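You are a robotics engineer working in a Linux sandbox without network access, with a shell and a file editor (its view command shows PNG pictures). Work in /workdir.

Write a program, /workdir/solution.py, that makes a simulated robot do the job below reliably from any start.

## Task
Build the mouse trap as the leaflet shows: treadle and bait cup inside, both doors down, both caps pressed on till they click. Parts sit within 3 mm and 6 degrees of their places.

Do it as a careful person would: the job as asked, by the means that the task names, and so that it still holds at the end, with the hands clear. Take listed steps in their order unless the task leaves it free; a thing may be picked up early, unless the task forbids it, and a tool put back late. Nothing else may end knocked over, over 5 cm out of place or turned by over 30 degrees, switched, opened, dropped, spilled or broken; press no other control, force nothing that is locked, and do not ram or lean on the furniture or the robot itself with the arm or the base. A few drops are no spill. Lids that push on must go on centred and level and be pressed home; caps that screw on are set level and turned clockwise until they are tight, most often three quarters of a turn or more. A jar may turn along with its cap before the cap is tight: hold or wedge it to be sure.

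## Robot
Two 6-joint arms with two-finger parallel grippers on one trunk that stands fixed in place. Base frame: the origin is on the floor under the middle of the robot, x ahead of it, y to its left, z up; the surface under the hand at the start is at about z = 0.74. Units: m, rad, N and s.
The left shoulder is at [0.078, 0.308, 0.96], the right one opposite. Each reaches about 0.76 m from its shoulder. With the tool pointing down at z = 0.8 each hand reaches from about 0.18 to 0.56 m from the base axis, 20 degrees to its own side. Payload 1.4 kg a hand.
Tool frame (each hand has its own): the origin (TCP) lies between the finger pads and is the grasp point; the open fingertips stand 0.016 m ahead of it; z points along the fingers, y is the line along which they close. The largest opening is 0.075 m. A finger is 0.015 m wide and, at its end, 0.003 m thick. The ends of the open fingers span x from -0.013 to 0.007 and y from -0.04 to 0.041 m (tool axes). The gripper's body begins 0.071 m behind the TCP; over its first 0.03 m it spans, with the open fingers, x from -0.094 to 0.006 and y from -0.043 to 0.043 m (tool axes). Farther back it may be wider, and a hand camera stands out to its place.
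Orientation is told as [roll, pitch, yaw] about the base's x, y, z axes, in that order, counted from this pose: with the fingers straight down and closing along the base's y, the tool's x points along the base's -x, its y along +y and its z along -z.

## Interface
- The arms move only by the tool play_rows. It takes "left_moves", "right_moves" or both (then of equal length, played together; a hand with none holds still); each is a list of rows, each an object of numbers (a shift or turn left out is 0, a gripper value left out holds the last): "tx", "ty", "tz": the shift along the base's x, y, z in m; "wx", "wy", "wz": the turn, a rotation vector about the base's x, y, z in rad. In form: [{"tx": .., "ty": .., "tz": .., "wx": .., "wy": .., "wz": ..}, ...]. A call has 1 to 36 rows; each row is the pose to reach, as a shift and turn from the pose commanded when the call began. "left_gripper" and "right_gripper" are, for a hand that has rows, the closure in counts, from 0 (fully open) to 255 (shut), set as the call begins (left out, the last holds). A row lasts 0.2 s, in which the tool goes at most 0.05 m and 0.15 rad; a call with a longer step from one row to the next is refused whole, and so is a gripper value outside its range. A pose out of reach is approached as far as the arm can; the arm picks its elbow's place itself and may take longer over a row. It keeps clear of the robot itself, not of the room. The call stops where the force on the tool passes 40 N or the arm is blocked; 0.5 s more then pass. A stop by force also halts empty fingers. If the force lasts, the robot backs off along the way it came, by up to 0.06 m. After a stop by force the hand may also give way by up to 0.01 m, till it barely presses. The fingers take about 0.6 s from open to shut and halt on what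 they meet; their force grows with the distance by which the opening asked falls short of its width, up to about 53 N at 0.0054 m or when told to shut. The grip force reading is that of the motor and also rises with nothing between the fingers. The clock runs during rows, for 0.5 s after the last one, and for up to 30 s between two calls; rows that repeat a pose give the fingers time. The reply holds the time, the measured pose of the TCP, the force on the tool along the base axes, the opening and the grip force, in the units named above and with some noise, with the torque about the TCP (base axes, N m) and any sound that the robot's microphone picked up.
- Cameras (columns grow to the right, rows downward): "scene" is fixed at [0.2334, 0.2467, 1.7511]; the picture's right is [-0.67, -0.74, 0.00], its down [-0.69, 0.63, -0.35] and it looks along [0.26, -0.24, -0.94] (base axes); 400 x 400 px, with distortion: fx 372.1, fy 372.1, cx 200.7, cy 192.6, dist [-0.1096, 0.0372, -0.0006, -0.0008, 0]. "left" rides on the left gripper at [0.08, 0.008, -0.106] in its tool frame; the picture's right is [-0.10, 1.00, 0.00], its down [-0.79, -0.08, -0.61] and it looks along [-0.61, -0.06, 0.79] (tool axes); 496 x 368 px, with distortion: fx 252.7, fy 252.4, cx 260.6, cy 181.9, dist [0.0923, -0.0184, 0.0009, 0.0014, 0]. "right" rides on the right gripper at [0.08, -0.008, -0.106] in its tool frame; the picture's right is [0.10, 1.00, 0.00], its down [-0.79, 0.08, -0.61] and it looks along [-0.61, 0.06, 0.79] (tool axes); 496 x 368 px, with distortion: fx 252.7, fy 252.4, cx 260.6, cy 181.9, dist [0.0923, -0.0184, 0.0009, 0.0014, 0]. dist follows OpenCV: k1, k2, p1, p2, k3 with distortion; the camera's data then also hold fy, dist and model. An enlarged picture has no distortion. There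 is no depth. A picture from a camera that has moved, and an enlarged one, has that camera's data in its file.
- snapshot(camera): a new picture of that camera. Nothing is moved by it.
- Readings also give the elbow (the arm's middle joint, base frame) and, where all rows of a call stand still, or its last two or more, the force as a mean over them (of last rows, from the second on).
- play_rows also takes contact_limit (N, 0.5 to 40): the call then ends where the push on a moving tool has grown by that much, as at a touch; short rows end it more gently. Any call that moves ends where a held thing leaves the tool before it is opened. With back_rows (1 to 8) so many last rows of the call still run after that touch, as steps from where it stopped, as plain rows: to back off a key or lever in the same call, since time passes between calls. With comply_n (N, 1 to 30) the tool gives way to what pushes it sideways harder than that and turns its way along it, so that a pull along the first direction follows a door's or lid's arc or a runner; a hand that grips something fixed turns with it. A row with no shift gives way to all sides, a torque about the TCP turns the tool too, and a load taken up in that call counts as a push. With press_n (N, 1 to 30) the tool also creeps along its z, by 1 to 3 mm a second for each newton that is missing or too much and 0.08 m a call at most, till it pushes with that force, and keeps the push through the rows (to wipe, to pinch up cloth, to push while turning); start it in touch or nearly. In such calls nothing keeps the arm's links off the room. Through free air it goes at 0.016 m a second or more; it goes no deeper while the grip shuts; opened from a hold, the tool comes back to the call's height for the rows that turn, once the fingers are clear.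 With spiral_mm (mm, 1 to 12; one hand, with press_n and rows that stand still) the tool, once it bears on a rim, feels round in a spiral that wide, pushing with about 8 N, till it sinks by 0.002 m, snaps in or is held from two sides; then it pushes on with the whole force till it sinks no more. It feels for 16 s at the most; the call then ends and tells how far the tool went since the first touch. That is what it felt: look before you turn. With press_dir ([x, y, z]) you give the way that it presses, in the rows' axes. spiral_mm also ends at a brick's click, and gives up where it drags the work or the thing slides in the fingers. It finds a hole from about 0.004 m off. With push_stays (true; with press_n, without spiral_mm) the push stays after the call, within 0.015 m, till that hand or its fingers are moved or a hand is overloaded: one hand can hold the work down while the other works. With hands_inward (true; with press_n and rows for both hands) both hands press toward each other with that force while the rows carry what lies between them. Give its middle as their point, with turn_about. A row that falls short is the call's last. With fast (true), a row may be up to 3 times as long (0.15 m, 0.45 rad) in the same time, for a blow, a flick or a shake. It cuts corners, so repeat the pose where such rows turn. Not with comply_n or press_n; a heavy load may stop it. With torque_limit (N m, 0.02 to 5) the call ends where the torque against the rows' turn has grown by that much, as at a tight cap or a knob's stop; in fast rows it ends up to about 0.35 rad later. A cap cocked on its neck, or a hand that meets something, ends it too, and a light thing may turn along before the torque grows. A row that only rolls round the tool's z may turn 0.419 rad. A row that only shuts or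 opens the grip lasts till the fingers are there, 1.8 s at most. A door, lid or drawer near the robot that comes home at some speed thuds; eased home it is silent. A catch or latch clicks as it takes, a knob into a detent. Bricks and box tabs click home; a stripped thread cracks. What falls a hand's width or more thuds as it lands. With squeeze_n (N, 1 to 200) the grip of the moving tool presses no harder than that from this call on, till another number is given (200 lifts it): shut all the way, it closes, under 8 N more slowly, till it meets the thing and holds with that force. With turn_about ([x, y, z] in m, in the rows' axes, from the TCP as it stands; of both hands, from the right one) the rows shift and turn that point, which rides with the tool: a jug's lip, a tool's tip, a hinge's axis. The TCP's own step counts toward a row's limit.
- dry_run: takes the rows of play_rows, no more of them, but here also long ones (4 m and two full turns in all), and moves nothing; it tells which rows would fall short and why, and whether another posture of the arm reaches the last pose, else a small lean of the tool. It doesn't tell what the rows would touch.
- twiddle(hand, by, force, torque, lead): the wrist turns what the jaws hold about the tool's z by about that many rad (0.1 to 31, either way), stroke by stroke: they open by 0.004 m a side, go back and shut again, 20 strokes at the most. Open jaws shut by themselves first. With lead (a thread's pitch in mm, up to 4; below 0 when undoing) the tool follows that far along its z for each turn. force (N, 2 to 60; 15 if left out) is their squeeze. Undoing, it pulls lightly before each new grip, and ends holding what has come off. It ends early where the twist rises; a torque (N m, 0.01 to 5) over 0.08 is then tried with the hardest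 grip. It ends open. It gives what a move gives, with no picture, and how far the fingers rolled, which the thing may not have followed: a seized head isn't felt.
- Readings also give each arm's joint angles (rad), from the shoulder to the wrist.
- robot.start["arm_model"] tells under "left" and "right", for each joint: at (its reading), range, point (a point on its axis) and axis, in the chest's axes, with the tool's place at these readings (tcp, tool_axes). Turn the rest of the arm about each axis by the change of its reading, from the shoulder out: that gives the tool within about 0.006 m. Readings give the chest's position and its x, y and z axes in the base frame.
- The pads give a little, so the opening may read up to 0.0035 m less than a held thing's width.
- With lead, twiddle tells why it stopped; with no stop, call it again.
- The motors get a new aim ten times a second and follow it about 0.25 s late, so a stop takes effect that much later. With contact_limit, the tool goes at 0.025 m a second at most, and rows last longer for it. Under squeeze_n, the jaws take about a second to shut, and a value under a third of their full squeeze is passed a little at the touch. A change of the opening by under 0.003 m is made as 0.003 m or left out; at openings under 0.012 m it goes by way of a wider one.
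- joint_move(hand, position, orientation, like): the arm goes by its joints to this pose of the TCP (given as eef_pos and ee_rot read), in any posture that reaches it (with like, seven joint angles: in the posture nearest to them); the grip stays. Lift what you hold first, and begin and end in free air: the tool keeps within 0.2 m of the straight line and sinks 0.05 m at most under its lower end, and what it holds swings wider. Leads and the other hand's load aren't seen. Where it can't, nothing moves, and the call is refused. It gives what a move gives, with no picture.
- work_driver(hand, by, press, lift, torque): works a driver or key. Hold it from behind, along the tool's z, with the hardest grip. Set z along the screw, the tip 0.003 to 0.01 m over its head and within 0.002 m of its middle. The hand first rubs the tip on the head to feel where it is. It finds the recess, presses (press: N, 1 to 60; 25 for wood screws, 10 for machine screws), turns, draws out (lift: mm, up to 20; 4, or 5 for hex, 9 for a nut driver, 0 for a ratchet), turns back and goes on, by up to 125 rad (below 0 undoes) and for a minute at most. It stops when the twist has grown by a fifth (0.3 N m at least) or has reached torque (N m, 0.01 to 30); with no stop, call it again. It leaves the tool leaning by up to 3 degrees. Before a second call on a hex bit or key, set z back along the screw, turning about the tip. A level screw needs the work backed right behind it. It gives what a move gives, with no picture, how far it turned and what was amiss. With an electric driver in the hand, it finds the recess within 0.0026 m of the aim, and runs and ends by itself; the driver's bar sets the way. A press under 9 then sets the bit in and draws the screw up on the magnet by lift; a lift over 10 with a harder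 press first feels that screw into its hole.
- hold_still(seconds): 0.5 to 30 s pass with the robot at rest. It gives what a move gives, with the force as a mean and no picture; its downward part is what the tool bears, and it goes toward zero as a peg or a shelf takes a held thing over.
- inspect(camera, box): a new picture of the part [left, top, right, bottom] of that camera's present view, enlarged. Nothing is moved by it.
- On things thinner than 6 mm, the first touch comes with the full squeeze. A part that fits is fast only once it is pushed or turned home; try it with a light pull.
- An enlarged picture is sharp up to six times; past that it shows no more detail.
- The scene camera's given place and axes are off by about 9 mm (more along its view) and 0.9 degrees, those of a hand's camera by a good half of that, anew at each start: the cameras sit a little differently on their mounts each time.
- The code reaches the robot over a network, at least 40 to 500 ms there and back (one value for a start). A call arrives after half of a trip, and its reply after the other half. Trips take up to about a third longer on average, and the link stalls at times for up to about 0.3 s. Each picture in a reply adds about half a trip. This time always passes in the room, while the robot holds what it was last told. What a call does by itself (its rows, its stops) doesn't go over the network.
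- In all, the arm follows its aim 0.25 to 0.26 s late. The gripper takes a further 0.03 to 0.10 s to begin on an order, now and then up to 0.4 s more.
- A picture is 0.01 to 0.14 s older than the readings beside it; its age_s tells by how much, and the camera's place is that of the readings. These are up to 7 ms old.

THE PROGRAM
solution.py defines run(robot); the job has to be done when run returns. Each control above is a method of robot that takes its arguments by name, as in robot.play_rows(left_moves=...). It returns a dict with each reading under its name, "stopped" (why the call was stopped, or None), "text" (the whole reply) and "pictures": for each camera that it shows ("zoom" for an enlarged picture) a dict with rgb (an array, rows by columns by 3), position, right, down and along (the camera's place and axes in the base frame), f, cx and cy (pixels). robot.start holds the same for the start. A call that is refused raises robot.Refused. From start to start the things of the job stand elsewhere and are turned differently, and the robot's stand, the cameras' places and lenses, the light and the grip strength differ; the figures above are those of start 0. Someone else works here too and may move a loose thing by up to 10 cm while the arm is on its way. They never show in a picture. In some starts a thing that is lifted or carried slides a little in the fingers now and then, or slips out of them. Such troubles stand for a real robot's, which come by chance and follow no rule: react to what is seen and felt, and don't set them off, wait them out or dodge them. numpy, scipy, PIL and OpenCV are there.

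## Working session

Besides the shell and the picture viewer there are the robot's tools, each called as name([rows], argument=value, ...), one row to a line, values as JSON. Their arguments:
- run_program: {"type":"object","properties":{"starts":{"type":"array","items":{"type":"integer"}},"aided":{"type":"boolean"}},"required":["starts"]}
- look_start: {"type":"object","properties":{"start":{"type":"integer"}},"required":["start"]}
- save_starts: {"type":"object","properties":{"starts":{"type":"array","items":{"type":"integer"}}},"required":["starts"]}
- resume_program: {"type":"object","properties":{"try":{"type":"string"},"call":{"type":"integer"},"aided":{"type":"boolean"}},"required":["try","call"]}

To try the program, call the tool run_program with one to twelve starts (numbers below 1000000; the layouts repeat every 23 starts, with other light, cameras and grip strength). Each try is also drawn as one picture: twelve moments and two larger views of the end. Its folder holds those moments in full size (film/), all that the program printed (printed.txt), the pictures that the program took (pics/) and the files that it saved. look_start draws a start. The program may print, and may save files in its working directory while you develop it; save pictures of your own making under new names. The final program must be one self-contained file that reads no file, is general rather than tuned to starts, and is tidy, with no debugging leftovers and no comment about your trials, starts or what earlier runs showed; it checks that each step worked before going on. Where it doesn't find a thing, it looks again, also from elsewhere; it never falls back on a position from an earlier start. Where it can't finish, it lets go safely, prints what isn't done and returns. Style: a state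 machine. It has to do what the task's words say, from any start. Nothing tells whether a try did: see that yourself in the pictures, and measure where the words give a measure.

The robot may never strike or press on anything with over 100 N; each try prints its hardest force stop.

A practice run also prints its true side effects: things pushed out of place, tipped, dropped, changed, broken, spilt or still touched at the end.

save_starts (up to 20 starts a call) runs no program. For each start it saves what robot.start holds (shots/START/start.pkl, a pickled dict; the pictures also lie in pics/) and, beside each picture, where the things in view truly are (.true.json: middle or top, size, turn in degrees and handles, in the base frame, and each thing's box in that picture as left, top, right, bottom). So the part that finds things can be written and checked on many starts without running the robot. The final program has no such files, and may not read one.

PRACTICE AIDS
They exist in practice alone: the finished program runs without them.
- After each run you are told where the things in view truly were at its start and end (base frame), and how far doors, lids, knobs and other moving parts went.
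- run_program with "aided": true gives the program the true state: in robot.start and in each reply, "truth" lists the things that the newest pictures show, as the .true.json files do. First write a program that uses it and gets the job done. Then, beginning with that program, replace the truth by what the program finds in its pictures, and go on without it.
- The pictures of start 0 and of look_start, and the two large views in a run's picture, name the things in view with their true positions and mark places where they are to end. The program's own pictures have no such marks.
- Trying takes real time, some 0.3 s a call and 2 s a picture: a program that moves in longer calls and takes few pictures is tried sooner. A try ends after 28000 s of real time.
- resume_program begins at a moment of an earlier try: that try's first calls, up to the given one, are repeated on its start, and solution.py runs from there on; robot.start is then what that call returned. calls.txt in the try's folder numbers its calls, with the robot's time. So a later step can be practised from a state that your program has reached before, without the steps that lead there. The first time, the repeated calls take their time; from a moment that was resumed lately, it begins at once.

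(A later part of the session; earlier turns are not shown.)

```bash
cd /workdir; wc -l src/*.py; cat dev/build.sh
```

```text
   176 src/a_geo.py
   325 src/b_shape.py
   267 src/c_vis.py
   256 src/d_rig.py
   196 src/e_kinds.py
   271 src/f_find.py
   169 src/g_world.py
   462 src/h_plan.py
   220 src/i_eyes.py
   564 src/j_job.py
  2906 total
#!/bin/bash
# build.sh final | dev | <experiment file>
cd /workdir
case "$1" in
 final) cat src/*.py > solution.py;;
 dev) cat src/*.py dev/hook.py dev/trace.py > solution.py;;
 drop) (cat src/*.py dev/hook.py dev/trace.py dev/inject.py; echo "_KINDS='$2'.split(','); _COUNT=$3; _SALT=${4:-0}; _STATES='${5:-carry,set_down}'.split(','); _CHANCE=0.6") > solution.py;;
 *) cat src/*.py "$1" dev/hook.py > solution.py;;
esac
python -c "import ast;ast.parse(open('solution.py').read())" && wc -l solution.py
```

```bash
cd /workdir; cat src/j_job.py
```

```text
# ---------------------------------------------------------------- the state machine

MOST_TROUBLES, MOST_PLANS, MOST_SEARCHES = 14, 60, 3
# Where a part is tried, in mm away from the camera and aside, each time that it has caught on something.
PROBES = [(0, 0), (0, 0), (1.2, 0), (-1.2, 0), (0, 0), (0, 1), (0, -1), (2.4, 0), (-2.4, 0), (0, 0)]
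PRESSES, FIRM, LIGHT = (3, 7, 11, 15, 21, 28), 11, 3
HEADINGS = {"left": (0, 0.5, 1.0), "right": (0, 0.5)}


def square(middle, dx, dy):
    """The corners of a patch of the table."""
    return np.array([(middle[0] + x, middle[1] + y, TABLE_Z) for x in (-dx, dx) for y in (-dy, dy)])


def offset(shape, A, B):
    """How far the lower corners of a shape lie apart at two poses: sideways at most, and in height on average."""
    foot = shape.hull[shape.hull[:, 2] < shape.low[2] + 3 * MM]
    if np.ptp(foot, axis=0).max() < 0.03:
        foot = foot.mean(0, keepdims=True)
    d = apply(A, foot) - apply(B, foot)
    return np.linalg.norm(d[:, :2], axis=1).max(), d[:, 2].mean()


class Job:
    """Each state is a method that returns the next state. A state that cannot go on raises Trouble.

    pick and place are the holds of the present move, and busy is the one of them that is being worked on.
    exit is the way on which the load leaves where it is, and goal is its seat as the hand's camera sees it.
    """

    def __init__(self, robot):
        self.robot, self.world = robot, World()
        self.calibration = Calibration(View(robot.start["pictures"]["scene"]).T)
        self.hands = [Hand(robot, name, self.calibration) for name in SIDE]
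        self.eyes = Eyes(robot, self.world, self.hands, self.calibration)
        self.planner = Planner(self.world, self.hands)
        self.pick = self.place = self.busy = self.goal = self.exit = None
        self.troubles = self.jams = self.plans = self.reroutes = self.searches = 0
        self.calibrated, self.pressed = False, set()

    def run(self):
        state = self.locate
        while state:
            try:
                state = state()
            except (Trouble, self.robot.Refused) as trouble:
                print(f"{state.__name__}: {trouble}")
                self.troubles += 1
                state = self.recover if self.troubles <= MOST_TROUBLES else self.give_up

    # ------------------------------------------------------------ moves that several states share

    def other(self, hand):
        return self.hands[hand is self.hands[0]]

    def route(self, hand, start, goal):
        way = self.world.route(hand, start, goal, self.other(hand))
        if way is None:
            raise Trouble("there is no clear way")
        return way

    def travel(self, hand, goal):
        hand.travel(self.route(hand, hand.joints(), goal), 0.04)

    def way_out(self, hand):
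        """Joint angles that take the hand, with what it holds, up above all that stands on the table."""
        height = SAFE_Z + 0.02 - min(lowest(shape, hand.tool() @ at) for shape, at in hand.bodies())
        if height < 0.005:
            return [hand.joints()]
        ways = (way_up(hand, hand.tool(), share * height, height, 0) for share in (0.9, 0.6, 0.3, 0.1))
        return next(filter(None, ways), [hand.joints() + 0.4 * (resting(0) - hand.joints()) * [0, 1, 1, 1, 0, 0]])

    def back_off(self, hand):
        if np.abs(self.way_out(hand)[-1] - hand.joints()).max() > 0.001:
            hand.relax()
            hand.travel(self.way_out(hand), 0.008)

    def bring(self, place, way_out):
        """Takes the load from here, by the way out, to above its place, as low as the things under it allow."""
        hand = place.hand
        way = [*way_out, *self.route(hand, way_out[-1], place.upper[-1]), *([] if place.seat else place.way[:-6:-1])]
        hand.travel(self.world.lowered(hand, way), 0.022)

    def park(self, hand, posture=None):
        if posture is None:
            posture = self.world.parking(hand.name)
        if np.abs(hand.joints() - posture).max() < 0.12:
            return
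        if self.world.board:
            self.travel(hand, posture)
        else:
            hand.travel([posture], 0.04)

    def scene_views(self):
        """Views of the scene camera, the arms standing each time where they hide least of what is not yet seen."""
        eye = self.calibration.scene()[:3, 3]
        x, y = np.mgrid[0.2:0.72:0.03, -0.5:0.55:0.03].reshape(2, -1)
        rays = unit(np.c_[x, y, np.full(len(x), TABLE_Z)] - eye)
        for _ in range(3):
            unseen = np.zeros(len(rays), bool)
            for hand in sorted(self.hands, key=lambda hand: -np.abs(hand.joints() - REST)[1:].sum()):
                centres = balls(hand.name, np.array([resting(heading) for heading in HEADINGS[hand.name]]))
                hidden = (np.linalg.norm(np.cross(centres[:, :, None] - eye, rays), axis=-1) < RADII[:, None] + 0.03).any(1)
                best = np.argmin(hidden.sum(1))
                self.park(hand, resting(HEADINGS[hand.name][best]))
                unseen |= hidden[best]
            yield self.eyes.scene_view()
            rays = rays[unseen]

    def lookouts(self, hand, points, count):
        """Takes the hand to postures from which its camera sees these points, and yields it at each."""
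        self.park(self.other(hand))
        for q in self.planner.viewpoints(hand, points, count, self.other(hand)):
            self.travel(hand, q)
            yield hand

    def nearest_first(self, point):
        return sorted(self.hands, key=lambda hand: np.linalg.norm(arm_base(hand.name) - point))

    def board_lookouts(self, count):
        board = self.world.board
        for hand in self.nearest_first(board.T[:3, 3]):
            yield from self.lookouts(hand, apply(board.T, board.shape.corners[0]), count)

    def hand_views(self):
        """Views of the hands' cameras over all of the table."""
        for hand in self.hands:
            for x, y in (0.35, 0.12), (0.6, 0.12), (0.55, 0.4), (0.28, 0.45):
                for _ in self.lookouts(hand, square((x, y * SIDE[hand.name]), 0.1, 0.15), 1):
                    yield self.eyes.hand_view(hand)

    def hunting_grounds(self, lost):
        """Where a lost part may be: where it was last, and where the scene camera shows its colour."""
        world, kind = self.world, lost.kind
        grounds = [] if lost.T is None else [apply(lost.T, lost.shape.middle)]
        yield from grounds
        for view, camera in self.scene_views():
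            sight = Sight(view, camera, world.table, world.of(LEAFLET, BOARD, *PARTS))
            for place, _ in sight.spots(kind, sight.evidence(kind, kind.look.gloss / 2))[:2]:
                if all(np.linalg.norm((place - other)[:2]) > 0.06 for other in grounds):
                    grounds.append(place)
                    yield place

    def unconfirmed(self, seats):
        """Those of the filled seats whose parts the hands' cameras do not show in them."""
        lookouts = self.board_lookouts(2)
        while seats and (hand := next(lookouts, None)):
            seats = [seat for seat in seats if not self.eyes.sees_seated(hand, seat, self.world.built[seat])]
        return seats

    def astray(self):
        """Whether the load has slid in the fingers, or its seat has moved, too far for the planned way."""
        place = self.place
        slid, turned = gap(PAD, place.hand.hold @ place.grip.G @ PAD)
        moved, swung = gap(self.world.board.T @ place.local, place.T) if place.seat else (0, 0)
        return slid > 5 * MM or turned > 6 * DEG or moved > 12 * MM or swung > 8 * DEG

    def sight_goal(self, free=True):
        """Measures the held thing and the board, and from them where the thing has to go."""
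        hand = self.place.hand
        seen = self.eyes.measure_board(hand, [hand.picture(), self.eyes.measure_held(hand)], learn=free)
        if seen is None:
            raise Trouble("the board is not seen")
        if free and hand.load.quality < 0.3:
            raise Trouble(f"the {hand.load.kind.name} is not seen in the fingers")
        hand.reckon(seen @ self.place.local @ inv(self.goal), free)
        self.goal = seen @ self.place.local

    def off_goal(self):
        hand = self.place.hand
        return offset(hand.load.shape, hand.tool() @ hand.hold, self.goal)

    # ------------------------------------------------------------ getting to know the table

    def locate(self):
        self.world.forget(self.world.board or Thing(BOARD, None))
        self.world.board = None
        for view, camera in self.scene_views():
            self.eyes.find_leaflet(view, camera)
            if (self.world.board or self.eyes.find_board(view, camera)) and self.world.of(LEAFLET):
                return self.calibrate
        raise Trouble("the board or the leaflet is not found")

    def calibrate(self):
        board = self.world.board
        for hand in self.hands:
            self.park(self.other(hand))
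            fingers = good = 0
            for width in OPEN, 0.05, 0.025:
                hand.grip(width)
                fingers += self.eyes.measure_fingers(hand)
            for _ in self.lookouts(hand, apply(board.T, board.shape.corners[0]), 9):
                view = hand.picture(apply(board.T, board.shape.hull), 20 if good > 1 else 60)
                good += self.eyes.measure_board(hand, [view], 0.1) is not None
                fingers = fingers or self.eyes.measure_fingers(hand)
                if good == 5:
                    break
            if good < 3 or not fingers:
                raise Trouble("the hand's camera does not find the board or the fingers")
            self.eyes.settle_flip(hand)
        self.calibrated = True
        self.world.table.start_anew()
        view, camera = next(self.scene_views())
        self.eyes.find_leaflet(view, camera)
        self.eyes.take_stock(view, camera)
        return self.survey

    def survey(self):
        """Looks for the missing parts, standing on the table. Those that are not found may have fallen."""
        for views in self.scene_views(), self.hand_views():
            while self.world.missing() and (lookout := next(views, None)):
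                self.eyes.take_stock(*lookout)
        if self.world.missing():
            self.world.ghosts, self.world.lost = [], [Thing(kind, None) for kind in self.world.missing()]
        return self.plan

    def hunt(self):
        """Looks for a part that may have fallen."""
        world = self.world
        lost = world.lost.pop(0)
        kind, seats = lost.kind, [seat for seat in world.open_seats() if seat.kind is lost.kind]
        for ground in self.hunting_grounds(lost):
            for hand in self.nearest_first(ground):
                sights = [self.eyes.close_sight(hand, kind) for _ in self.lookouts(hand, square(ground, 0.07, 0.07), 3)]
                sights = [sight for sight in sights if sight.wood is not None]
                likely = [world.board.T @ seat.T @ R for seat in seats for R in kind.turns[:2]]
                T = Hunt(kind, sights, world.of(LEAFLET, BOARD, *PARTS)).search(ground, likely) if len(sights) > 1 else None
                if T is not None:
                    local = inv(world.board.T) @ T
                    seat = next((seat for seat in seats if seat.takes(local)), None)
                    if seat and (kind is not CAP or seat in self.pressed):
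                        world.build_in(seat, local)
                    else:
                        world.add(kind, kind.at_rest(T))
                    return self.plan
        self.searches += 1
        if self.searches == MOST_SEARCHES:
            print(f"The {kind.name} is nowhere to be seen.")
            return self.give_up
        return self.plan

    def find_board(self):
        """After a trouble: makes sure where the board and the loose parts are."""
        loads = [hand.load for hand in self.hands if hand.load]
        if self.world.board in loads:
            return self.reroute
        for view, camera in self.scene_views():
            if self.eyes.find_board(view, camera):
                break
        self.eyes.audit(view, camera, [thing for thing in self.world.of(*PARTS) if thing not in loads])
        self.calibration.loosen_board(3 * MM)
        if loads:
            return self.reroute
        if not any(self.eyes.measure_board(hand, [hand.picture()], 0.05) is not None for hand in self.board_lookouts(2)):
            raise Trouble("the board is not seen")
        return self.verify

    def verify(self):
        """Looks over the parts that are built in, as long as the tunnel does not shut them in."""
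        if not any(seat.kind is TUNNEL for seat in self.world.built):
            for seat in self.unconfirmed(list(self.world.built)):
                self.world.reopen(seat)
        return self.plan

    # ------------------------------------------------------------ moving one thing

    def plan(self):
        if not self.world.open_seats():
            return self.review
        if self.world.lost:
            return self.hunt
        if self.world.missing():
            return self.survey
        self.plans += 1
        move = self.plans < MOST_PLANS and self.planner.next_move()
        if not move:
            print(f"There is no way to fetch the {self.world.open_seats()[0].kind.name}.")
            return self.give_up
        self.pick, self.place = move
        return self.approach

    def approach(self):
        pick, hand, thing = self.pick, self.pick.hand, self.pick.thing
        self.busy, self.reroutes = pick, 0
        self.world.move(thing, pick.T)
        self.park(self.other(hand))
        hand.grip(pick.opening)
        self.travel(hand, pick.way[-1])
        if thing is self.world.board:
            if self.eyes.measure_board(hand, [hand.picture()], 0.1) is None:
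                return self.find_board
        elif not self.eyes.find_again(hand, thing):
            self.world.miss(thing)
            return self.plan
        distance, angle = gap(thing.T, pick.T)
        if distance > 0.025 or angle > 15 * DEG or self.world.missing():
            return self.plan
        if distance > 5 * MM or angle > 6 * DEG:
            again = self.planner.hold(hand, thing, pick.grip, thing.T)
            if not again or again.blockers or gap(again.T, pick.T)[1] > 20 * DEG:
                return self.withdraw
            self.pick = self.busy = again
        return self.grasp

    def grasp(self):
        pick, hand, thing = self.pick, self.pick.hand, self.pick.thing
        above, goal, via = shift(z=pick.rise), thing.T @ pick.grip.G, pick.upper[::-1]
        for _ in range(4):
            hand.settle(above @ goal, via)
            seen, via = self.eyes.measure_loose(hand, thing), []
            if seen is None or gap(thing.T, pick.T)[0] > 12 * MM or gap(thing.T, pick.T)[1] > 15 * DEG:
                return self.withdraw
            hand.reckon(seen @ pick.grip.G @ inv(goal))
            goal = seen @ pick.grip.G
            if gap(hand.tool(), above @ goal)[0] < 2 * MM:
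                break
        if self.place.track:
            hand.descend(shift(z=-0.01) @ goal)
            return self.drag
        if hand.descend(goal) > 3 * MM:
            raise Trouble(f"the fingers do not get down to the {thing.kind.name}")
        hand.grip(0, thing.kind.squeeze)
        if not max(pick.grip.width - 4.5 * MM, pick.grip.width / 3) < hand.width < pick.grip.after.width + 4 * MM:
            hand.grip(pick.opening)
            raise Trouble(f"the fingers do not hold the {thing.kind.name} as they should")
        slip = log6(inv(hand.tool() @ PAD) @ goal @ PAD) * [1, 0, 1, 0, 1, 0]
        hand.take(thing, PAD @ exp6(slip) @ inv(PAD) @ inv(pick.grip.after.G))
        self.busy, self.jams = self.place, 0
        if thing.kind is CAP and self.place.seat and gap(thing.T, self.place.T)[0] < 7 * MM:
            self.goal = thing.kind.like(self.place.T, thing.T)
            self.place.local = inv(self.world.board.T) @ self.goal
            return self.press
        return self.lift

    def drag(self):
        """Draws a thing along the table under the shut fingers, which keep a light push on it unless they slide off."""
        place, hand, thing = self.place, self.place.hand, self.place.thing
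        start, touch = hand.aimed(), hand.tool()[2, 3]
        for moved in place.track:
            hand.glide(shift(z=(hand.tool() - start)[2, 3] - 6 * MM) @ moved @ start)
            if hand.tool()[2, 3] < touch - 8 * MM:
                break
        else:
            thing.T = place.track[-1] @ thing.T
        hand.relax()
        hand.rise(place.rise, place.upper)
        self.planner.failed.append(self.pick)
        if not self.eyes.find_again(hand, thing):
            self.world.lose(thing)
        return self.plan

    def withdraw(self):
        self.planner.failed.append(self.pick)
        self.pick.hand.travel(self.pick.upper, 0.02)
        return self.plan

    def lift(self):
        pick, hand = self.pick, self.pick.hand
        hand.rise(pick.rise)
        self.eyes.measure_held(hand)
        self.exit = pick.upper
        return self.carry

    def reroute(self):
        """Plans anew for the thing in the fingers. If that has happened often, the thing is put down."""
        pick, seat = self.pick, (self.place.onward or self.place).seat
        self.eyes.measure_held(pick.hand)
        self.exit = self.way_out(pick.hand)
        self.reroutes += 1
        place = self.reroutes < 6 and self.planner.reroute(pick, seat if self.reroutes < 3 else None)
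        if not place:
            print(f"There is no place for the {pick.thing.kind.name}.")
            return self.give_up
        self.busy = self.place = place
        self.jams = 0
        return self.carry

    def carry(self):
        place, hand = self.place, self.place.hand
        if self.astray():
            return self.reroute
        self.bring(place, self.exit)
        if not place.seat:
            return self.set_down
        if self.eyes.measure_board(hand, [hand.picture()], 0.1) is None:
            raise Trouble("the board is not seen")
        self.eyes.measure_held(hand)
        if self.astray():
            return self.reroute
        self.goal = self.world.board.T @ place.local
        hand.settle(shift(z=place.rise - 0.005) @ self.goal @ inv(hand.hold), place.upper[::-1])
        self.sight_goal()
        return self.line_up

    def set_down(self):
        place, hand = self.place, self.place.hand
        hand.settle(shift(z=place.rise) @ place.T @ inv(hand.hold))
        hand.reckon(np.eye(4))
        self.eyes.measure_held(hand)
        if self.astray():
            return self.reroute
        if place.swung:
            return self.pivot
        hand.descend(shift(z=-12 * MM) @ place.T @ inv(hand.hold))
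        return self.release

    def pivot(self):
        """Swings a door in the lightly shut fingers, its foot on the table, till it lies along them."""
        place, swung, hand = self.place, self.place.swung, self.place.hand
        start = place.T @ inv(hand.hold)
        sweep = (swung.T @ swung.grip.G - place.T @ place.grip.G)[:3, 3]
        hand.descend(shift(z=3 * MM) @ start)
        hand.grip(0, LIGHT)
        way = [shift(*sweep * [share, share, (share + 3 * share ** 2) / 4]) @ start for share in np.linspace(0, 1, 7)]
        hand.go(hand.steps([hand.solve(T) for T in way + way[-1:] * 2], STEP))
        hand.grip(0)
        hand.take(place.thing, inv(way[-1]) @ swung.T)
        hand.trust(hand.hold, 2, 3)
        self.pick, self.place, self.busy = swung, place.onward, place.onward
        return self.lift

    def line_up(self):
        place, hand = self.place, self.place.hand
        for _ in range(5):
            if self.astray():
                return self.reroute
            hand.settle(shift(z=place.seat.gate) @ self.goal @ inv(hand.hold))
            self.sight_goal()
            if hand.looks >= 3 and self.off_goal()[0] < 1.5 * MM:
                break
        return self.insert

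    def insert(self):
        """Lowers the part into its seat. Where it catches on something low down, it is nudged towards the seat's middle."""
        place, hand = self.place, self.place.hand
        away = unit((self.goal - hand.camera())[:3, 3] * [1, 1, 0])
        farther, aside = np.array(PROBES[self.jams]) * MM
        lead, down = farther * away + aside * np.cross(Z, away), (2 if place.seat.kind is CAP else -3) * MM
        for _ in range(3):
            hand.descend(shift(*(lead + down * Z)) @ self.goal @ inv(hand.hold))
            self.sight_goal(free=False)
            side, height = self.off_goal()
            if place.seat.kind is CAP and height < 7 * MM:
                return self.press
            if height < 2.5 * MM:
                return self.release
            if height > place.seat.gate - 0.02 or side > 6 * MM:
                break
            lead = (self.goal - hand.tool() @ hand.hold)[:3, 3] * [0.5, 0.5, 0]
            hand.relax()
            hand.rise(4 * MM)
        return self.unjam

    def unjam(self):
        place, hand = self.place, self.place.hand
        self.jams += 1
        if self.jams == len(PROBES):
            raise Trouble(f"the {place.seat.kind.name} does not go into its place")
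        hand.relax()
        hand.rise((self.goal @ inv(hand.hold) - hand.aimed())[2, 3] + place.seat.gate + 3 * MM)
        hand.trust(hand.hold, 0.6, 0.5)
        self.calibration.loosen_board(MM)
        return self.line_up

    def press(self):
        """Pushes a cap on, harder and harder, till it clicks."""
        hand = self.place.hand
        for force in PRESSES:
            if not hand.press(self.goal @ inv(hand.hold), force) or "snap" in hand.heard and force >= FIRM:
                break
        hand.relax()
        if "snap" not in hand.heard:
            self.sight_goal(free=False)
            if self.off_goal()[1] > 1.2 * MM:
                return self.unjam
        self.pressed.add(self.place.seat)
        return self.release

    def release(self):
        place, hand, thing, world = self.place, self.place.hand, self.place.thing, self.world
        hand.relax()
        thing.T, hand.load, self.busy = hand.tool() @ hand.hold, None, None
        standing = thing.kind.stands(place.T) and thing.T[2, 2] > 0.95
        if standing:
            thing.T = thing.kind.levelled(thing.T)
        if thing is world.board:
            self.planner.board_moves += 1
            self.calibration.set_board(BOARD.levelled(thing.T), 4 * MM)
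        elif not standing or thing.kind is DOOR:
            world.lose(thing)
        hand.grip(place.opening)
        if place.clear is not None:
            hand.glide(hand.aimed() @ place.clear)
        if place.seat:
            hand.rise(0.03)
            return self.check
        hand.rise(place.rise, place.upper)
        if thing is world.board:
            if self.eyes.measure_board(hand, [hand.picture()], 0.03) is None:
                return self.find_board
            return self.verify
        if thing in world.things and not self.eyes.find_again(hand, thing):
            world.lose(thing)
        return self.plan

    def check(self):
        place, hand, world = self.place, self.place.hand, self.world
        self.calibration.loosen_board(0.3 * MM)
        seated = self.eyes.sees_seated(hand, place.seat, place.local)
        if seated:
            world.lost.remove(place.thing)
            world.build_in(place.seat, place.local)
        hand.rise(place.rise - 0.03, place.upper)
        if not seated:
            raise Trouble(f"the {place.seat.kind.name} is not seen in its place")
        return self.verify if [seat.kind for seat in world.open_seats()[:1]] == [TUNNEL] else self.plan

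    # ------------------------------------------------------------ troubles and ending

    def recover(self):
        for hand in self.hands:
            if hand.dropped():
                thing, hand.load, self.busy = hand.load, None, None
                thing.T = hand.tool() @ hand.hold
                if thing is self.world.board:
                    thing.T = BOARD.levelled(thing.T)
                    self.calibration.set_board(thing.T, 0.02)
                else:
                    self.world.lose(thing)
            self.back_off(hand)
        if self.busy:
            self.planner.failed.append(self.busy)
            self.busy = None
        return self.find_board if self.calibrated else self.locate

    def review(self):
        amiss = self.unconfirmed([seat for seat in self.world.built if seat.kind not in (TREADLE, CUP)])
        for hand in self.hands:
            with suppress(Trouble, self.robot.Refused):
                self.park(hand)
        print("Not seen in place at the last look: " + ", ".join(seat.kind.name for seat in amiss) if amiss
              else "The trap is built.")

    def give_up(self):
        """Puts down what is held, takes the hands away and tells what is left to do."""
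        for hand in self.hands:
            if hand.load and not hand.dropped():
                with suppress(Trouble, self.robot.Refused):
                    hand.relax()
                    self.bring(self.planner.reroute(self.pick, None) or self.pick, self.way_out(hand))
                with suppress(Trouble, self.robot.Refused):
                    hand.descend(shift(z=-0.012) @ laid(hand.load.shape, hand.tool() @ hand.hold) @ inv(hand.hold))
            with suppress(Trouble, self.robot.Refused):
                opening, hand.load = hand.width + 0.015 * bool(hand.load), None
                hand.relax()
                hand.grip(opening)
                self.back_off(hand)
        print("Not built in:", ", ".join(seat.kind.name for seat in self.world.open_seats()) or "nothing")


def run(robot):
    Job(robot).run()
```

```bash
cd /workdir; cat src/h_plan.py
```

```text
# ---------------------------------------------------------------- planning

DETOUR = 2.5
DRAG_STEP, DRAG_CELLS, TABLE_FRICTION = 0.02, 20, 0.7
DOOR_LYING = laid(DOOR.shape, turn(1, 86.8 * DEG) @ shift(z=-0.05))


def way_up(hand, tool, rise, height, slant):
    """Joint angles from a tool pose up by height, or None.

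    Above rise the hand backs off by that share of its lean, and it may be drawn in to stay in reach.
    """
    inward, way = unit((arm_base(hand.name) - tool[:3, 3]) * [1, 1, 0]), []
    back = -slant * tool[:3, 2] * [1, 1, 0] / max(-tool[2, 2], 0.6)
    for dz in np.r_[np.linspace(0, rise, int(rise / 0.025) + 2), np.linspace(rise, height, 5)[1:]]:
        pulls = np.arange(0, 0.1 if dz > rise else 0.001, 0.005)
        q = inverse(hand.name, np.array([shift(*(pull * inward + (dz - rise) * (dz > rise) * back + dz * Z)) @ tool
                                         for pull in pulls]))
        if not hand.allows(q).any():
            return None
        way.append(q[np.argmax(hand.allows(q))])
    return way


def rise_at(kind, seat=None):
    """How far a thing has to go straight up to be well clear of where it stands."""
    return seat.gate + 0.02 if seat else 0.04 if kind is DOOR else 0.025


def let_go(pick):
    """The attitude nearest to upright in which this grip can put a fallen thing on the table, with its tilt.

    If it cannot turn the thing, that is the attitude in which it was taken.
    """
    G, shape = pick.grip.G, pick.thing.shape
    axis = G[:3, 1] * np.sign(G[:3, 1] @ np.cross(Z, G[:3, 2]))
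    for degrees, above in product((0, 12, 24, 33, 50, 90, 105), (0, 3 * MM)):
        attitude = shift(z=above) @ laid(shape, exp6(np.r_[0, 0, 0, degrees * DEG * axis]))
        if (attitude @ G)[2, 2] < -0.3 and clears_table(gripper_shape(pick.grip.width + 20 * MM), attitude @ G):
            return degrees, attitude
    return 130, laid(shape, pose(pick.T[:3, :3]))


def pivoting(grip, degrees):
    """How a door that is held askew by its top is swung in the fingers: its poses before and after, and the new grip."""
    sign, hinge = np.sign(grip.G[0, 2]), shift(*apply(grip.G @ PAD, 4 * MM * Z))
    start, end = (laid(DOOR.shape, shift(-sign * swing / 2 * MM) @ turn(1, -sign * (8 + swing) * DEG)) for swing in (0, degrees))
    return start, end, Grip(hinge @ turn(1, sign * degrees * DEG) @ inv(hinge) @ grip.G, grip.width)


def pivots(grip):
    return grip.G[2, 3] > 0.088 and abs(grip.G[1, 1]) > 0.95 and -0.85 < grip.G[2, 2] < -0.42


class Hold:
    """A hand holding a thing at pose T by a grip.

    opening is that of the fingers before or after. way leads up from there, straight for the first rise, and
    blockers are in it. Fingers that are hooked under the thing first have to go back to the tool pose clear.
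    Where a door is swung in the fingers, swung is the hold that this leads to and onward the one in its seat.
    Where the thing is dragged here, track lists the shifts on its way.
    """

    def __init__(self, hand, thing, grip, T, seat, opening, rise, way, blockers, clear):
        self.hand, self.thing, self.grip, self.T, self.seat, self.clear = hand, thing, grip, T, seat, clear
        self.opening, self.rise, self.way, self.upper, self.blockers = opening, rise, way, way[-4:], blockers
        self.cost = grip.cost + DETOUR * len(blockers)
        self.local = self.swung = self.onward = self.track = None


class Planner:
    """Chooses the next thing to move, as a pair of holds: where it is taken and where it is put."""

    def __init__(self, world, hands):
        self.world, self.hands = world, hands
        self.failed, self.board_moves = [], 0

    def strains(self, hand, kind, poses, grip, seat=None):
        """The strain of holding a thing at each pose, in each of its like turns."""
        tools = poses[..., None, :, :] @ kind.turns @ grip.G
        return np.maximum(hand.strain(tools), hand.strain(shift(z=rise_at(kind, seat)) @ tools))

    def hidden(self, hold):
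        """The share of the held thing that the hand's camera does not see, just above its place."""
        thing, T = hold.thing, shift(z=hold.seat.gate - 0.004 if hold.seat else 0.004) @ hold.T
        points = apply(T, thing.shape.points[::len(thing.shape.points) // 20 + 1])
        camera, lens = T @ hold.grip.G @ hold.hand.mount(), hold.hand.lens
        eye, hidden = camera[:3, 3], ~lens.shows(lens.pixels(apply(inv(camera), points)), 10)
        for other in self.world.things:
            if other is not thing and other.kind is not RACK and np.linalg.norm(other.T[:2, 3] - T[:2, 3]) < 0.2:
                hidden |= other.shape.hides(apply(inv(other.T), eye), apply(inv(other.T), points))
        return hidden.mean()

    def failures(self, hold):
        """How often a hold like this one has been tried in vain."""
        gaps = [gap(one.T @ one.grip.G, hold.T @ hold.grip.G) for one in self.failed if one.hand is hold.hand]
        return sum(distance < 0.02 and angle < 0.15 for distance, angle in gaps)

    def hold_at(self, hand, thing, grip, T, seat):
        """The hold on the thing at just this pose; None if it is out of reach or something fixed is in the way."""
        world, kind, tool, rise = self.world, thing.kind, T @ grip.G, rise_at(thing.kind, seat)
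        if seat and not hand.sees_foot(grip):
            return None
        least, clear = snug(thing.shape, grip, tuple(T[2, :3].round(2))), None
        if least > OPEN - 7 * MM and T[2, 2] > 0.9 and grip not in kind.grips:
            least, clear, rise = snug(thing.shape, grip, tuple(-grip.G[:3, 2])), shift(z=-0.03), rise + 0.03
        if least > OPEN - 7 * MM:
            return None
        if not seat and not kind.stands(T) and lowest(thing.shape, T) > TABLE_Z + 0.008:
            rise += 0.06 if kind in (DOOR, TUNNEL) else 0.02
        opening = np.clip(least + (19 if kind.stands(T) else 10) * MM, 13 * MM, OPEN) if grip.width else 0
        gripper, movable = gripper_shape(opening), set(world.of(*PARTS)) - set(world.of(DOOR))
        bodies = [(gripper, np.eye(4))] + [(gripper, clear)] * (clear is not None)
        height = max(rise + 0.01, SAFE_Z - min(lowest(gripper, tool), lowest(thing.shape, T)))
        swung_to, margin = tool @ inv(grip.after.G), 0 if kind.stands(T) else -MM
        found, other = [], next(name for name in SIDE if name != hand.name)
        for slant in (0.7, 0, 1.3):
            way = way_up(hand, tool, rise, height, slant)
            if way is None or not arms_apart(hand.name, np.array(way), other, world.parking(other)):
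                continue
            hit = {one for q in way for one in world.in_way(hand.name, q, bodies, [thing], margin)}
            hit |= {one for one in world.things if grip.after is not grip and one is not thing
                    and not apart(thing.shape, swung_to, one.shape, one.T, 2 * MM)}
            if hit <= movable:
                blockers = [one for one in world.things if one in hit]
                found.append(Hold(hand, thing, grip, T, seat, opening, rise, way, blockers, clear))
                found[-1].local = inv(world.board.T) @ T
                if not hit:
                    break
        return min(found, key=lambda hold: hold.cost, default=None)

    def hold(self, hand, thing, grip, T, seat=None):
        """The best hold with this hand and grip on the thing at pose T or a like one, or None."""
        strains, best = self.strains(hand, thing.kind, T, grip, seat), None
        for k in np.argsort(strains)[:12]:
            if strains[k] + grip.cost >= (best.cost - 0.1 if best else np.inf):
                break
            hold = self.hold_at(hand, thing, grip, T @ thing.kind.turns[k], seat)
            if hold:
                hold.cost += strains[k] + 3 * self.hidden(hold) + 1.5 * self.failures(hold)
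                best = hold if not best or hold.cost < best.cost else best
        return best

    def holds(self, thing, T, seat=None, slack=2.2, more=()):
        """The holds on the thing at pose T, by its own grips or more, that are within slack of the best, best first."""
        tries = [(self.strains(hand, thing.kind, T, grip, seat).min() + grip.cost, hand, grip)
                 for hand in self.hands for grip in dict.fromkeys([*thing.kind.grips, *more])
                 if not seat or grip.after is grip]
        found, best = [], np.inf
        for least, hand, grip in sorted(tries, key=lambda one: one[0]):
            if least >= best + slack:
                break
            hold = self.hold(hand, thing, grip, T, seat)
            if hold:
                found, best = found + [hold], min(best, hold.cost)
        return sorted(found, key=lambda hold: hold.cost)

    def viewpoints(self, hand, points, count, other):
        """Postures in which the hand's camera sees the points above the fingers, near by and unlike each other."""
        q = np.random.default_rng(0).uniform((-0.8, -0.6, 0.9, -0.3, 1.0, -1.6), (1.5, 1.2, 2.6, 1.4, 2.15, 1.6), (40000, 6))
        tools = forward(hand.name, q)
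        cameras = tools @ hand.mount()
        C = (points - cameras[:, None, :3, 3]) @ cameras[:, :3, :3]
        uv = hand.lens.pixels(C)
        good = (hand.lens.shows(uv, 25).all(1) & (uv[..., 1].mean(1) < hand.lens.centre[1] - 25)
                & (tools[:, 2, 3] > SAFE_Z + 0.08) & (tools[:, 2, 2] < -0.6))
        q, distance, novelty = q[good], np.linalg.norm(C[good].mean(1), axis=1), np.full(good.sum(), 1.5)
        while count and np.isfinite(novelty).any():
            k = np.argmax(novelty - 3 * distance)
            novelty[k] = -np.inf
            if (not self.world.in_way(hand.name, q[k], BARE_HAND, margin=0.05)
                    and self.world.route(hand, hand.joints(), q[k], other) is not None):
                yield q[k]
                count, novelty = count - 1, np.minimum(novelty, np.linalg.norm((q - q[k]) * [1.5, 1, 1, 1, 1.5, 0.6], axis=1))

    def spots(self, yaws):
        """Poses on the floor under all of the table."""
        x, y, yaw = np.meshgrid(np.arange(0.2, 0.72, 0.025), np.arange(-0.6, 0.6, 0.025), yaws)
        poses = turn(2, yaw.ravel())
        poses[:, :2, 3] = np.c_[x.ravel(), y.ravel()]
        return poses[np.minimum(*self.world.table.inside(poses[:, :3, 3])) > 0.04]

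    def set_down(self, picks, onward=(), reserved=(), attitude=None):
        """The best of the picks with a hold on a free spot from which one of the onward holds can follow.

        The thing is let go as it rests, or in the given attitude, from which it tips to rest. A door rests lying.
        """
        thing, best = picks[0].thing, (np.inf, None, None)
        kind, world, picks, onward = thing.kind, self.world, picks[:8], (onward or picks)[:8]
        rest = DOOR_LYING if kind is DOOR else shift(z=kind.rest)
        folds = kind.folds if attitude is None and kind is not DOOR else 1
        spots = self.spots(np.arange(0, 360 / folds, 30) * DEG)
        room = world.room(kind.shape, spots @ rest, [one for one in world.things + list(reserved) if one is not thing])
        spots, room = spots[room > 0.025], room[room > 0.025]
        crowd = 12 * np.maximum(0.11 - room, 0) + 1.5 * np.linalg.norm(spots[:, :2, 3] - thing.T[:2, 3], axis=1)
        puts, rests = spots @ (rest if attitude is None else attitude), spots @ rest
        there, on = (np.array([hold.cost + self.strains(hold.hand, kind, poses, hold.grip.after).min(1)
                               + hold.grip.after.cost for hold in holds]) for holds, poses in ((picks, puts), (onward, rests)))
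        estimates = crowd + there.min(0) + on.min(0)
        for n in np.argsort(estimates)[:200]:
            if estimates[n] >= best[0] - 0.2:
                break
            pick, last = picks[np.argmin(there[:, n])], onward[np.argmin(on[:, n])]
            place = self.hold(pick.hand, thing, pick.grip.after, puts[n])
            again = place and not place.blockers and self.hold(last.hand, thing, last.grip.after, rests[n])
            if again:
                best = min(best, (crowd[n] + pick.cost + place.cost + again.cost + last.cost, pick, place),
                           key=lambda option: option[0])
        return best

    def stand_up(self, picks, onward=(), reserved=()):
        """Like set_down, for a fallen thing: it is turned as far upright as one grip allows."""
        options = [(np.inf, None, None)]
        for (degrees, attitude), pick in sorted(zip(map(let_go, picks), picks), key=lambda one: one[0][0] / 8 + one[1].cost):
            if sum(bool(option[1]) for option in options) < 2:
                cost, pick, place = self.set_down([pick], onward, reserved, attitude)
                options.append((cost + degrees / 8, pick, place))
        return min(options, key=lambda option: option[0])

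    def pivot(self, pick, seat):
        """Like set_down, for a door that is swung in the fingers on its way to the seat."""
        hand, thing, world = pick.hand, pick.thing, self.world
        for degrees in 44, 30, 18:
            start, end, grip = pivoting(pick.grip, degrees)
            if onward := self.hold(hand, thing, grip, world.board.T @ seat.T, seat):
                break
        else:
            return np.inf, None, None
        spots = self.spots(np.arange(0, 360, 15) * DEG)
        room = world.room(thing.shape, spots @ end, [one for one in world.things if one is not thing])
        costs = (hand.strain(spots @ start @ pick.grip.G) + hand.strain(spots @ end @ grip.G) + 12 * np.maximum(0.11 - room, 0)
                 + 1.5 * np.linalg.norm(spots[:, :2, 3] - thing.T[:2, 3], axis=1) + np.where(room > 0.025, 0, np.inf))
        for n in np.argsort(costs)[:150]:
            swung = np.isfinite(costs[n]) and self.hold_at(hand, thing, grip, spots[n] @ end, None)
            place = swung and not swung.blockers and self.hold_at(hand, thing, pick.grip, spots[n] @ start, None)
            if place and not place.blockers:
                place.swung, place.onward = swung, onward
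                return pick.cost + costs[n] + onward.cost, pick, place
        return np.inf, None, None

    def door_detours(self, picks, seat):
        """Moves for a door that cannot go straight to the seat: it is swung in the fingers, or first laid down for that."""
        thing, onward = picks[0].thing, []
        swings = (self.pivot(pick, seat) for pick in picks if pivots(pick.grip))
        options = list(islice((option for option in swings if option[1]), 2))
        if options:
            return options
        for hand, grip in product(self.hands, filter(pivots, pinched(DOOR, DOOR_LYING))):
            again = Hold(hand, thing, grip, DOOR_LYING, None, 0, 0, [], [], None)
            if place := self.pivot(again, seat)[2]:
                again.cost += place.onward.cost
                onward.append(again)
        picks = [pick for pick in picks if abs(pick.grip.G[1, 1]) > 0.9 and (DOOR_LYING @ pick.grip.G)[2, 2] ** 2 > 0.4]
        if not picks or not onward:
            return []
        cost, pick, place = self.set_down(picks, sorted(onward, key=lambda hold: hold.cost))
        return [(cost + DETOUR, pick, place)]

    def tracks(self, pick):
        """Yields the cells of a grid to which this hold can drag its thing, the nearest first, each with the way there."""
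        world, hand, thing, tool = self.world, pick.hand, pick.thing, pick.T @ pick.grip.G
        tip = fingertip(tool)
        lever = TABLE_FRICTION * (tip[2] - TABLE_Z)
        steps = [step for step in sorted(product((-1, 0, 1), repeat=2), key=np.linalg.norm)[1:] if thing.fallen()
                 or (np.abs(apply(inv(pick.T), tip + lever * np.r_[unit(step), 0])[:2]) < thing.shape.high[:2]).all()]
        bodies, other = [(gripper_shape(0), np.eye(4))], next(name for name in SIDE if name != hand.name)
        parked, ways, queue = world.parking(other), {(0, 0): []}, deque([(0, 0)])
        while queue:
            last = queue.popleft()
            for cell in ((last[0] + dx, last[1] + dy) for dx, dy in steps):
                if cell not in ways and np.abs(cell).max() <= DRAG_CELLS:
                    moved = shift(*np.multiply(cell, DRAG_STEP))
                    ways[cell], q, T = ways[last] + [moved], inverse(hand.name, moved @ tool), moved @ pick.T
                    margin = min(2 * len(ways[cell]) - 3, 5) * MM
                    if (hand.allows(q) and np.min(world.table.inside(apply(T, thing.shape.hull))) > 2 * margin
                            and all(apart(thing.shape, T, one.shape, one.T, margin) for one in world.things if one is not thing)
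                            and not world.in_way(hand.name, q, bodies, [thing], -MM) and arms_apart(hand.name, q, other, parked)):
                        queue.append(cell)
                        yield cell, ways[cell]

    def drag(self, thing):
        """Like set_down, for a thing that no grip can take: it is drawn along the table to where one can.

        A standing thing that cannot be hooked only gets a short pull, which brings it a little nearer.
        """
        kind, span = thing.kind, range(-DRAG_CELLS, DRAG_CELLS + 1)
        poses = np.array([shift(x * DRAG_STEP, y * DRAG_STEP) for x in span for y in span]) @ thing.T
        takers = [(hand, grip) for hand in self.hands for grip in (pinched(kind, thing.T) if thing.fallen() else kind.grips)
                  if grip.cost < 1]
        ease = np.array([self.strains(hand, kind, poses, grip).min(1) + grip.cost for hand, grip in takers])
        roomy = self.world.room(kind.shape, poses, [one for one in self.world.things if one is not thing]) > 0.015

        @lru_cache(maxsize=None)
        def takeable(n):
            holds = (self.hold(takers[k][0], thing, takers[k][1], poses[n]) for k in np.argsort(ease[:, n])[:6] if ease[k, n] < 1.5)
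            return roomy[n] and any(hold and not hold.blockers and hold.cost < 2 for hold in holds)

        tries = sorted(((hand.strain(thing.T @ grip.G) + grip.cost, hand, grip) for grip in touches(kind, thing.T)
                        for hand in self.hands), key=lambda one: one[0])
        picks = (self.hold_at(hand, thing, grip, thing.T, None) for cost, hand, grip in tries if np.isfinite(cost))
        for pick in islice((pick for pick in picks if pick and not pick.blockers and self.failures(pick) < 3), 120):
            for (x, y), track in self.tracks(pick):
                if len(track) > 1 and takeable(span.index(x) * len(span) + span.index(y)):
                    track = track if thing.fallen() or pick.grip.cost < UNHOOKED else track[:2]
                    if place := self.hold_at(pick.hand, thing, pick.grip, track[-1] @ thing.T, None):
                        place.track = track
                        return 3 * DETOUR, pick, place
        return np.inf, None, None

    def cleared(self, pick, place, depth=2):
        """The move itself, or the one that first takes a loose thing out of its way."""
        for hold in (pick, place):
            if hold.blockers:
                space = Thing(Kind("hand", gripper_shape(hold.opening)), hold.T @ hold.grip.G)
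                return self.aside(hold.blockers[0], [space], depth)
        return pick, place

    def aside(self, thing, reserved, depth=2):
        """A move that takes a part to a free spot, clear of the reserved things, or None."""
        picks = self.picks(thing) if depth else []
        if not picks:
            return None
        if thing.fallen():
            seat = next(seat for seat in self.world.open_seats() if seat.kind is thing.kind)
            _, pick, place = self.stand_up(picks, self.holds(thing, self.world.board.T @ seat.T, seat), reserved)
        else:
            _, pick, place = self.set_down(picks, (), reserved)
        return pick and self.cleared(pick, place, depth - 1)

    def picks(self, thing):
        """The holds on a thing where it is. A door cannot be stood down to be taken anew, so all of its holds count."""
        return self.holds(thing, thing.T, None, np.inf if thing.kind is DOOR or thing.fallen() else 2.2,
                          pinched(thing.kind, thing.T) if thing.fallen() else ())

    def options(self, thing, picks, seat):
        """Moves that bring a part to the seat, or nearer to it, each as cost, pick and place."""
        kind, T = thing.kind, self.world.board.T @ seat.T
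        if not picks:
            return []
        if thing.fallen() and kind is not DOOR:
            places = self.holds(thing, T, seat)
            return [self.stand_up(picks, places)] if places else []
        taken = [pick.grip for pick in picks if thing.fallen() and pick.grip.G[2, 2] < -0.85]
        places = self.holds(thing, T, seat, np.inf if kind is DOOR else 2.2, taken)
        options = [(pick.cost + place.cost, pick, place) for pick in picks for place in places
                   if pick.hand is place.hand and pick.grip.after is place.grip]
        if kind is DOOR:
            return options or self.door_detours(picks, seat)
        if places and all(option[0] > DETOUR + 0.5 for option in options):
            cost, pick, place = self.set_down(picks, places)
            options.append((cost + DETOUR, pick, place))
        return options

    def part_move(self):
        """The next move for the present step of the leaflet, or None.

        Of two like parts, one that has fallen or lies on the board goes first, and neither is left without a way.
        """
        kind, table = self.world.open_seats()[0].kind, {}
        seats = [seat for seat in self.world.open_seats() if seat.kind is kind]
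        for thing in self.world.of(kind):
            picks = self.picks(thing)
            moves = {seat: [option for option in self.options(thing, picks, seat) if option[1]] for seat in seats}
            if not any(moves.values()) and kind.tops and not thing.stand and (drag := self.drag(thing))[1]:
                moves = {seat: [drag] for seat in seats}
            table.update({(thing, seat): moves[seat] for seat in seats})
        options = []
        for (thing, seat), moves in table.items():
            later = [move[0] for (other, place), rest in table.items() if other is not thing and place is not seat for move in rest]
            later = 0.9 * min(later + [20]) - 100 * self.world.on_board(thing) - 3 * thing.fallen()
            options += [(cost + later, pick, place) for cost, pick, place in moves]
        moves = (self.cleared(pick, place) for _, pick, place in sorted(options, key=lambda option: option[0])[:4])
        return next(filter(None, moves), None)

    def reroute(self, pick, seat):
        """Where a thing can go from the fingers as it now sits in them: into the seat, if given, or onto the table."""
        hand, thing, held = pick.hand, pick.thing, copy(pick)
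        held.grip = Grip(inv(hand.hold), pick.grip.width)
        T = seat and self.world.board.T @ seat.T
        if seat and thing.kind is DOOR and pivots(held.grip) and (place := self.pivot(held, seat)[2]):
            return place
        place = seat and self.hold(hand, thing, held.grip, T, seat)
        if place and not place.blockers and (thing.kind is not TUNNEL or abs(held.grip.G[2, 1]) < 0.06):
            return place
        if thing.kind is DOOR:
            return self.hold(hand, thing, held.grip, pick.T) or self.set_down([held])[2]
        return self.stand_up([held], self.holds(thing, T, seat) if seat else [pick])[2]

    def board_costs(self, poses):
        """An estimate of how awkward the rest of the work is with the board at each of these poses."""
        total = np.zeros(len(poses))
        for kind in GUIDE, TUNNEL, DOOR, HANDLE:
            things = self.world.of(kind)
            if not things:
                continue
            if kind is DOOR:
                picks = min(filter(None, map(self.picks, things)), key=len, default=[])
                ways = [(pick.cost, pick.hand, pick.grip) for pick in picks
                        if pick.grip.cost < 1.15 and pick.hand.sees_foot(pick.grip)]
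            else:
                starts = np.array([thing.T for thing in things])
                ways = [(min(self.strains(hand, kind, starts, grip).min(1).mean() + grip.cost, DETOUR + 1), hand, grip)
                        for hand in self.hands for grip in kind.grips if grip.after is grip and grip.cost < 1.15]
            for seat in self.world.open_seats():
                if seat.kind is kind:
                    total += np.min([np.full(len(poses), 12.0)] + [
                        cost + 1.5 * (self.strains(hand, kind, poses @ seat.T, grip, seat).min(1) + grip.cost)
                        for cost, hand, grip in ways], axis=0)
        return total

    def board_move(self, worth):
        """A move that brings the board to a place that is better by more than worth, or makes room there."""
        world, board = self.world, self.world.board
        now = self.board_costs(board.T[None])[0] - worth
        if now < 0 or self.board_moves > 2:
            return None
        spots = self.spots(yaw_of(board.T) + np.arange(-90, 91, 15) * DEG) @ shift(z=BOARD.rest)
        spots = spots[np.hypot(spots[:, 0, 3], spots[:, 1, 3]) < 0.58]
        spots = spots[world.room(board.shape, spots, world.of(FRAME, RACK, LEAFLET)) > 0.02]
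        costs = (self.board_costs(spots) + 3 * np.linalg.norm(spots[:, :2, 3] - board.T[:2, 3], axis=1)
                 + np.array([abs(yaw_of(inv(board.T) @ T)) for T in spots]))
        spots, costs, loose = spots[costs < now], costs[costs < now], world.of(*PARTS)
        room = np.array([world.room(board.shape, spots, [thing]) for thing in loose])
        costs += np.where(room < 0.014, DETOUR, 15 * np.maximum(0.035 - room, 0)).sum(0)
        picks = self.holds(board, board.T, None, 1.2) if (costs < now).any() else []
        for n in np.argsort(costs)[:40 if picks else 0]:
            if costs[n] >= now:
                break
            usable = [(pick.cost + self.strains(pick.hand, BOARD, spots[n], pick.grip)[0], pick)
                      for pick in picks]
            for cost, pick in sorted(usable, key=lambda option: option[0])[:3]:
                place = self.hold(pick.hand, board, pick.grip, spots[n])
                if place:
                    crowding = [thing for thing, distance in zip(loose, room[:, n]) if distance < 0.014]
                    move = self.aside(crowding[0], [Thing(BOARD, spots[n])]) if crowding else self.cleared(pick, place)
                    if move:
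                        return move
        return None

    def early_move(self):
        """A move that takes a later part aside which lies on the board, or which the trap would keep the hands from."""
        world, trap = self.world, Thing(TRAP, self.world.board.T)
        later = [thing for thing in world.of(GUIDE, CUP, TUNNEL, HANDLE, CAP)
                 if thing.kind is not world.open_seats()[0].kind and gap(thing.T, trap.T)[0] < 0.25]
        world.things.append(trap)
        awkward = [thing for thing in later
                   if world.on_board(thing) or thing.kind not in (GUIDE, CUP) and not self.picks(thing)]
        world.things.remove(trap)
        return next(filter(None, (self.aside(thing, [trap]) for thing in awkward)), None)

    def room_move(self):
        """A move that takes a loose part away from the neighbourhood of one that is shut in."""
        world, kind = self.world, self.world.open_seats()[0].kind
        moves = (self.aside(other, [Thing(TRAP, flat(*thing.T[:2, 3], TABLE_Z, yaw)) for yaw in (0, 1, 2)])
                 for thing in world.of(kind) for other in world.near(thing.T) if other.kind not in (kind, DOOR))
        return next(filter(None, moves), None)

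    def next_move(self):
        first = not self.world.built and not any(map(self.world.on_board, self.world.of(*PARTS))) and self.board_move(DETOUR)
        return first or self.early_move() or self.part_move() or self.board_move(0.5) or self.room_move()
```

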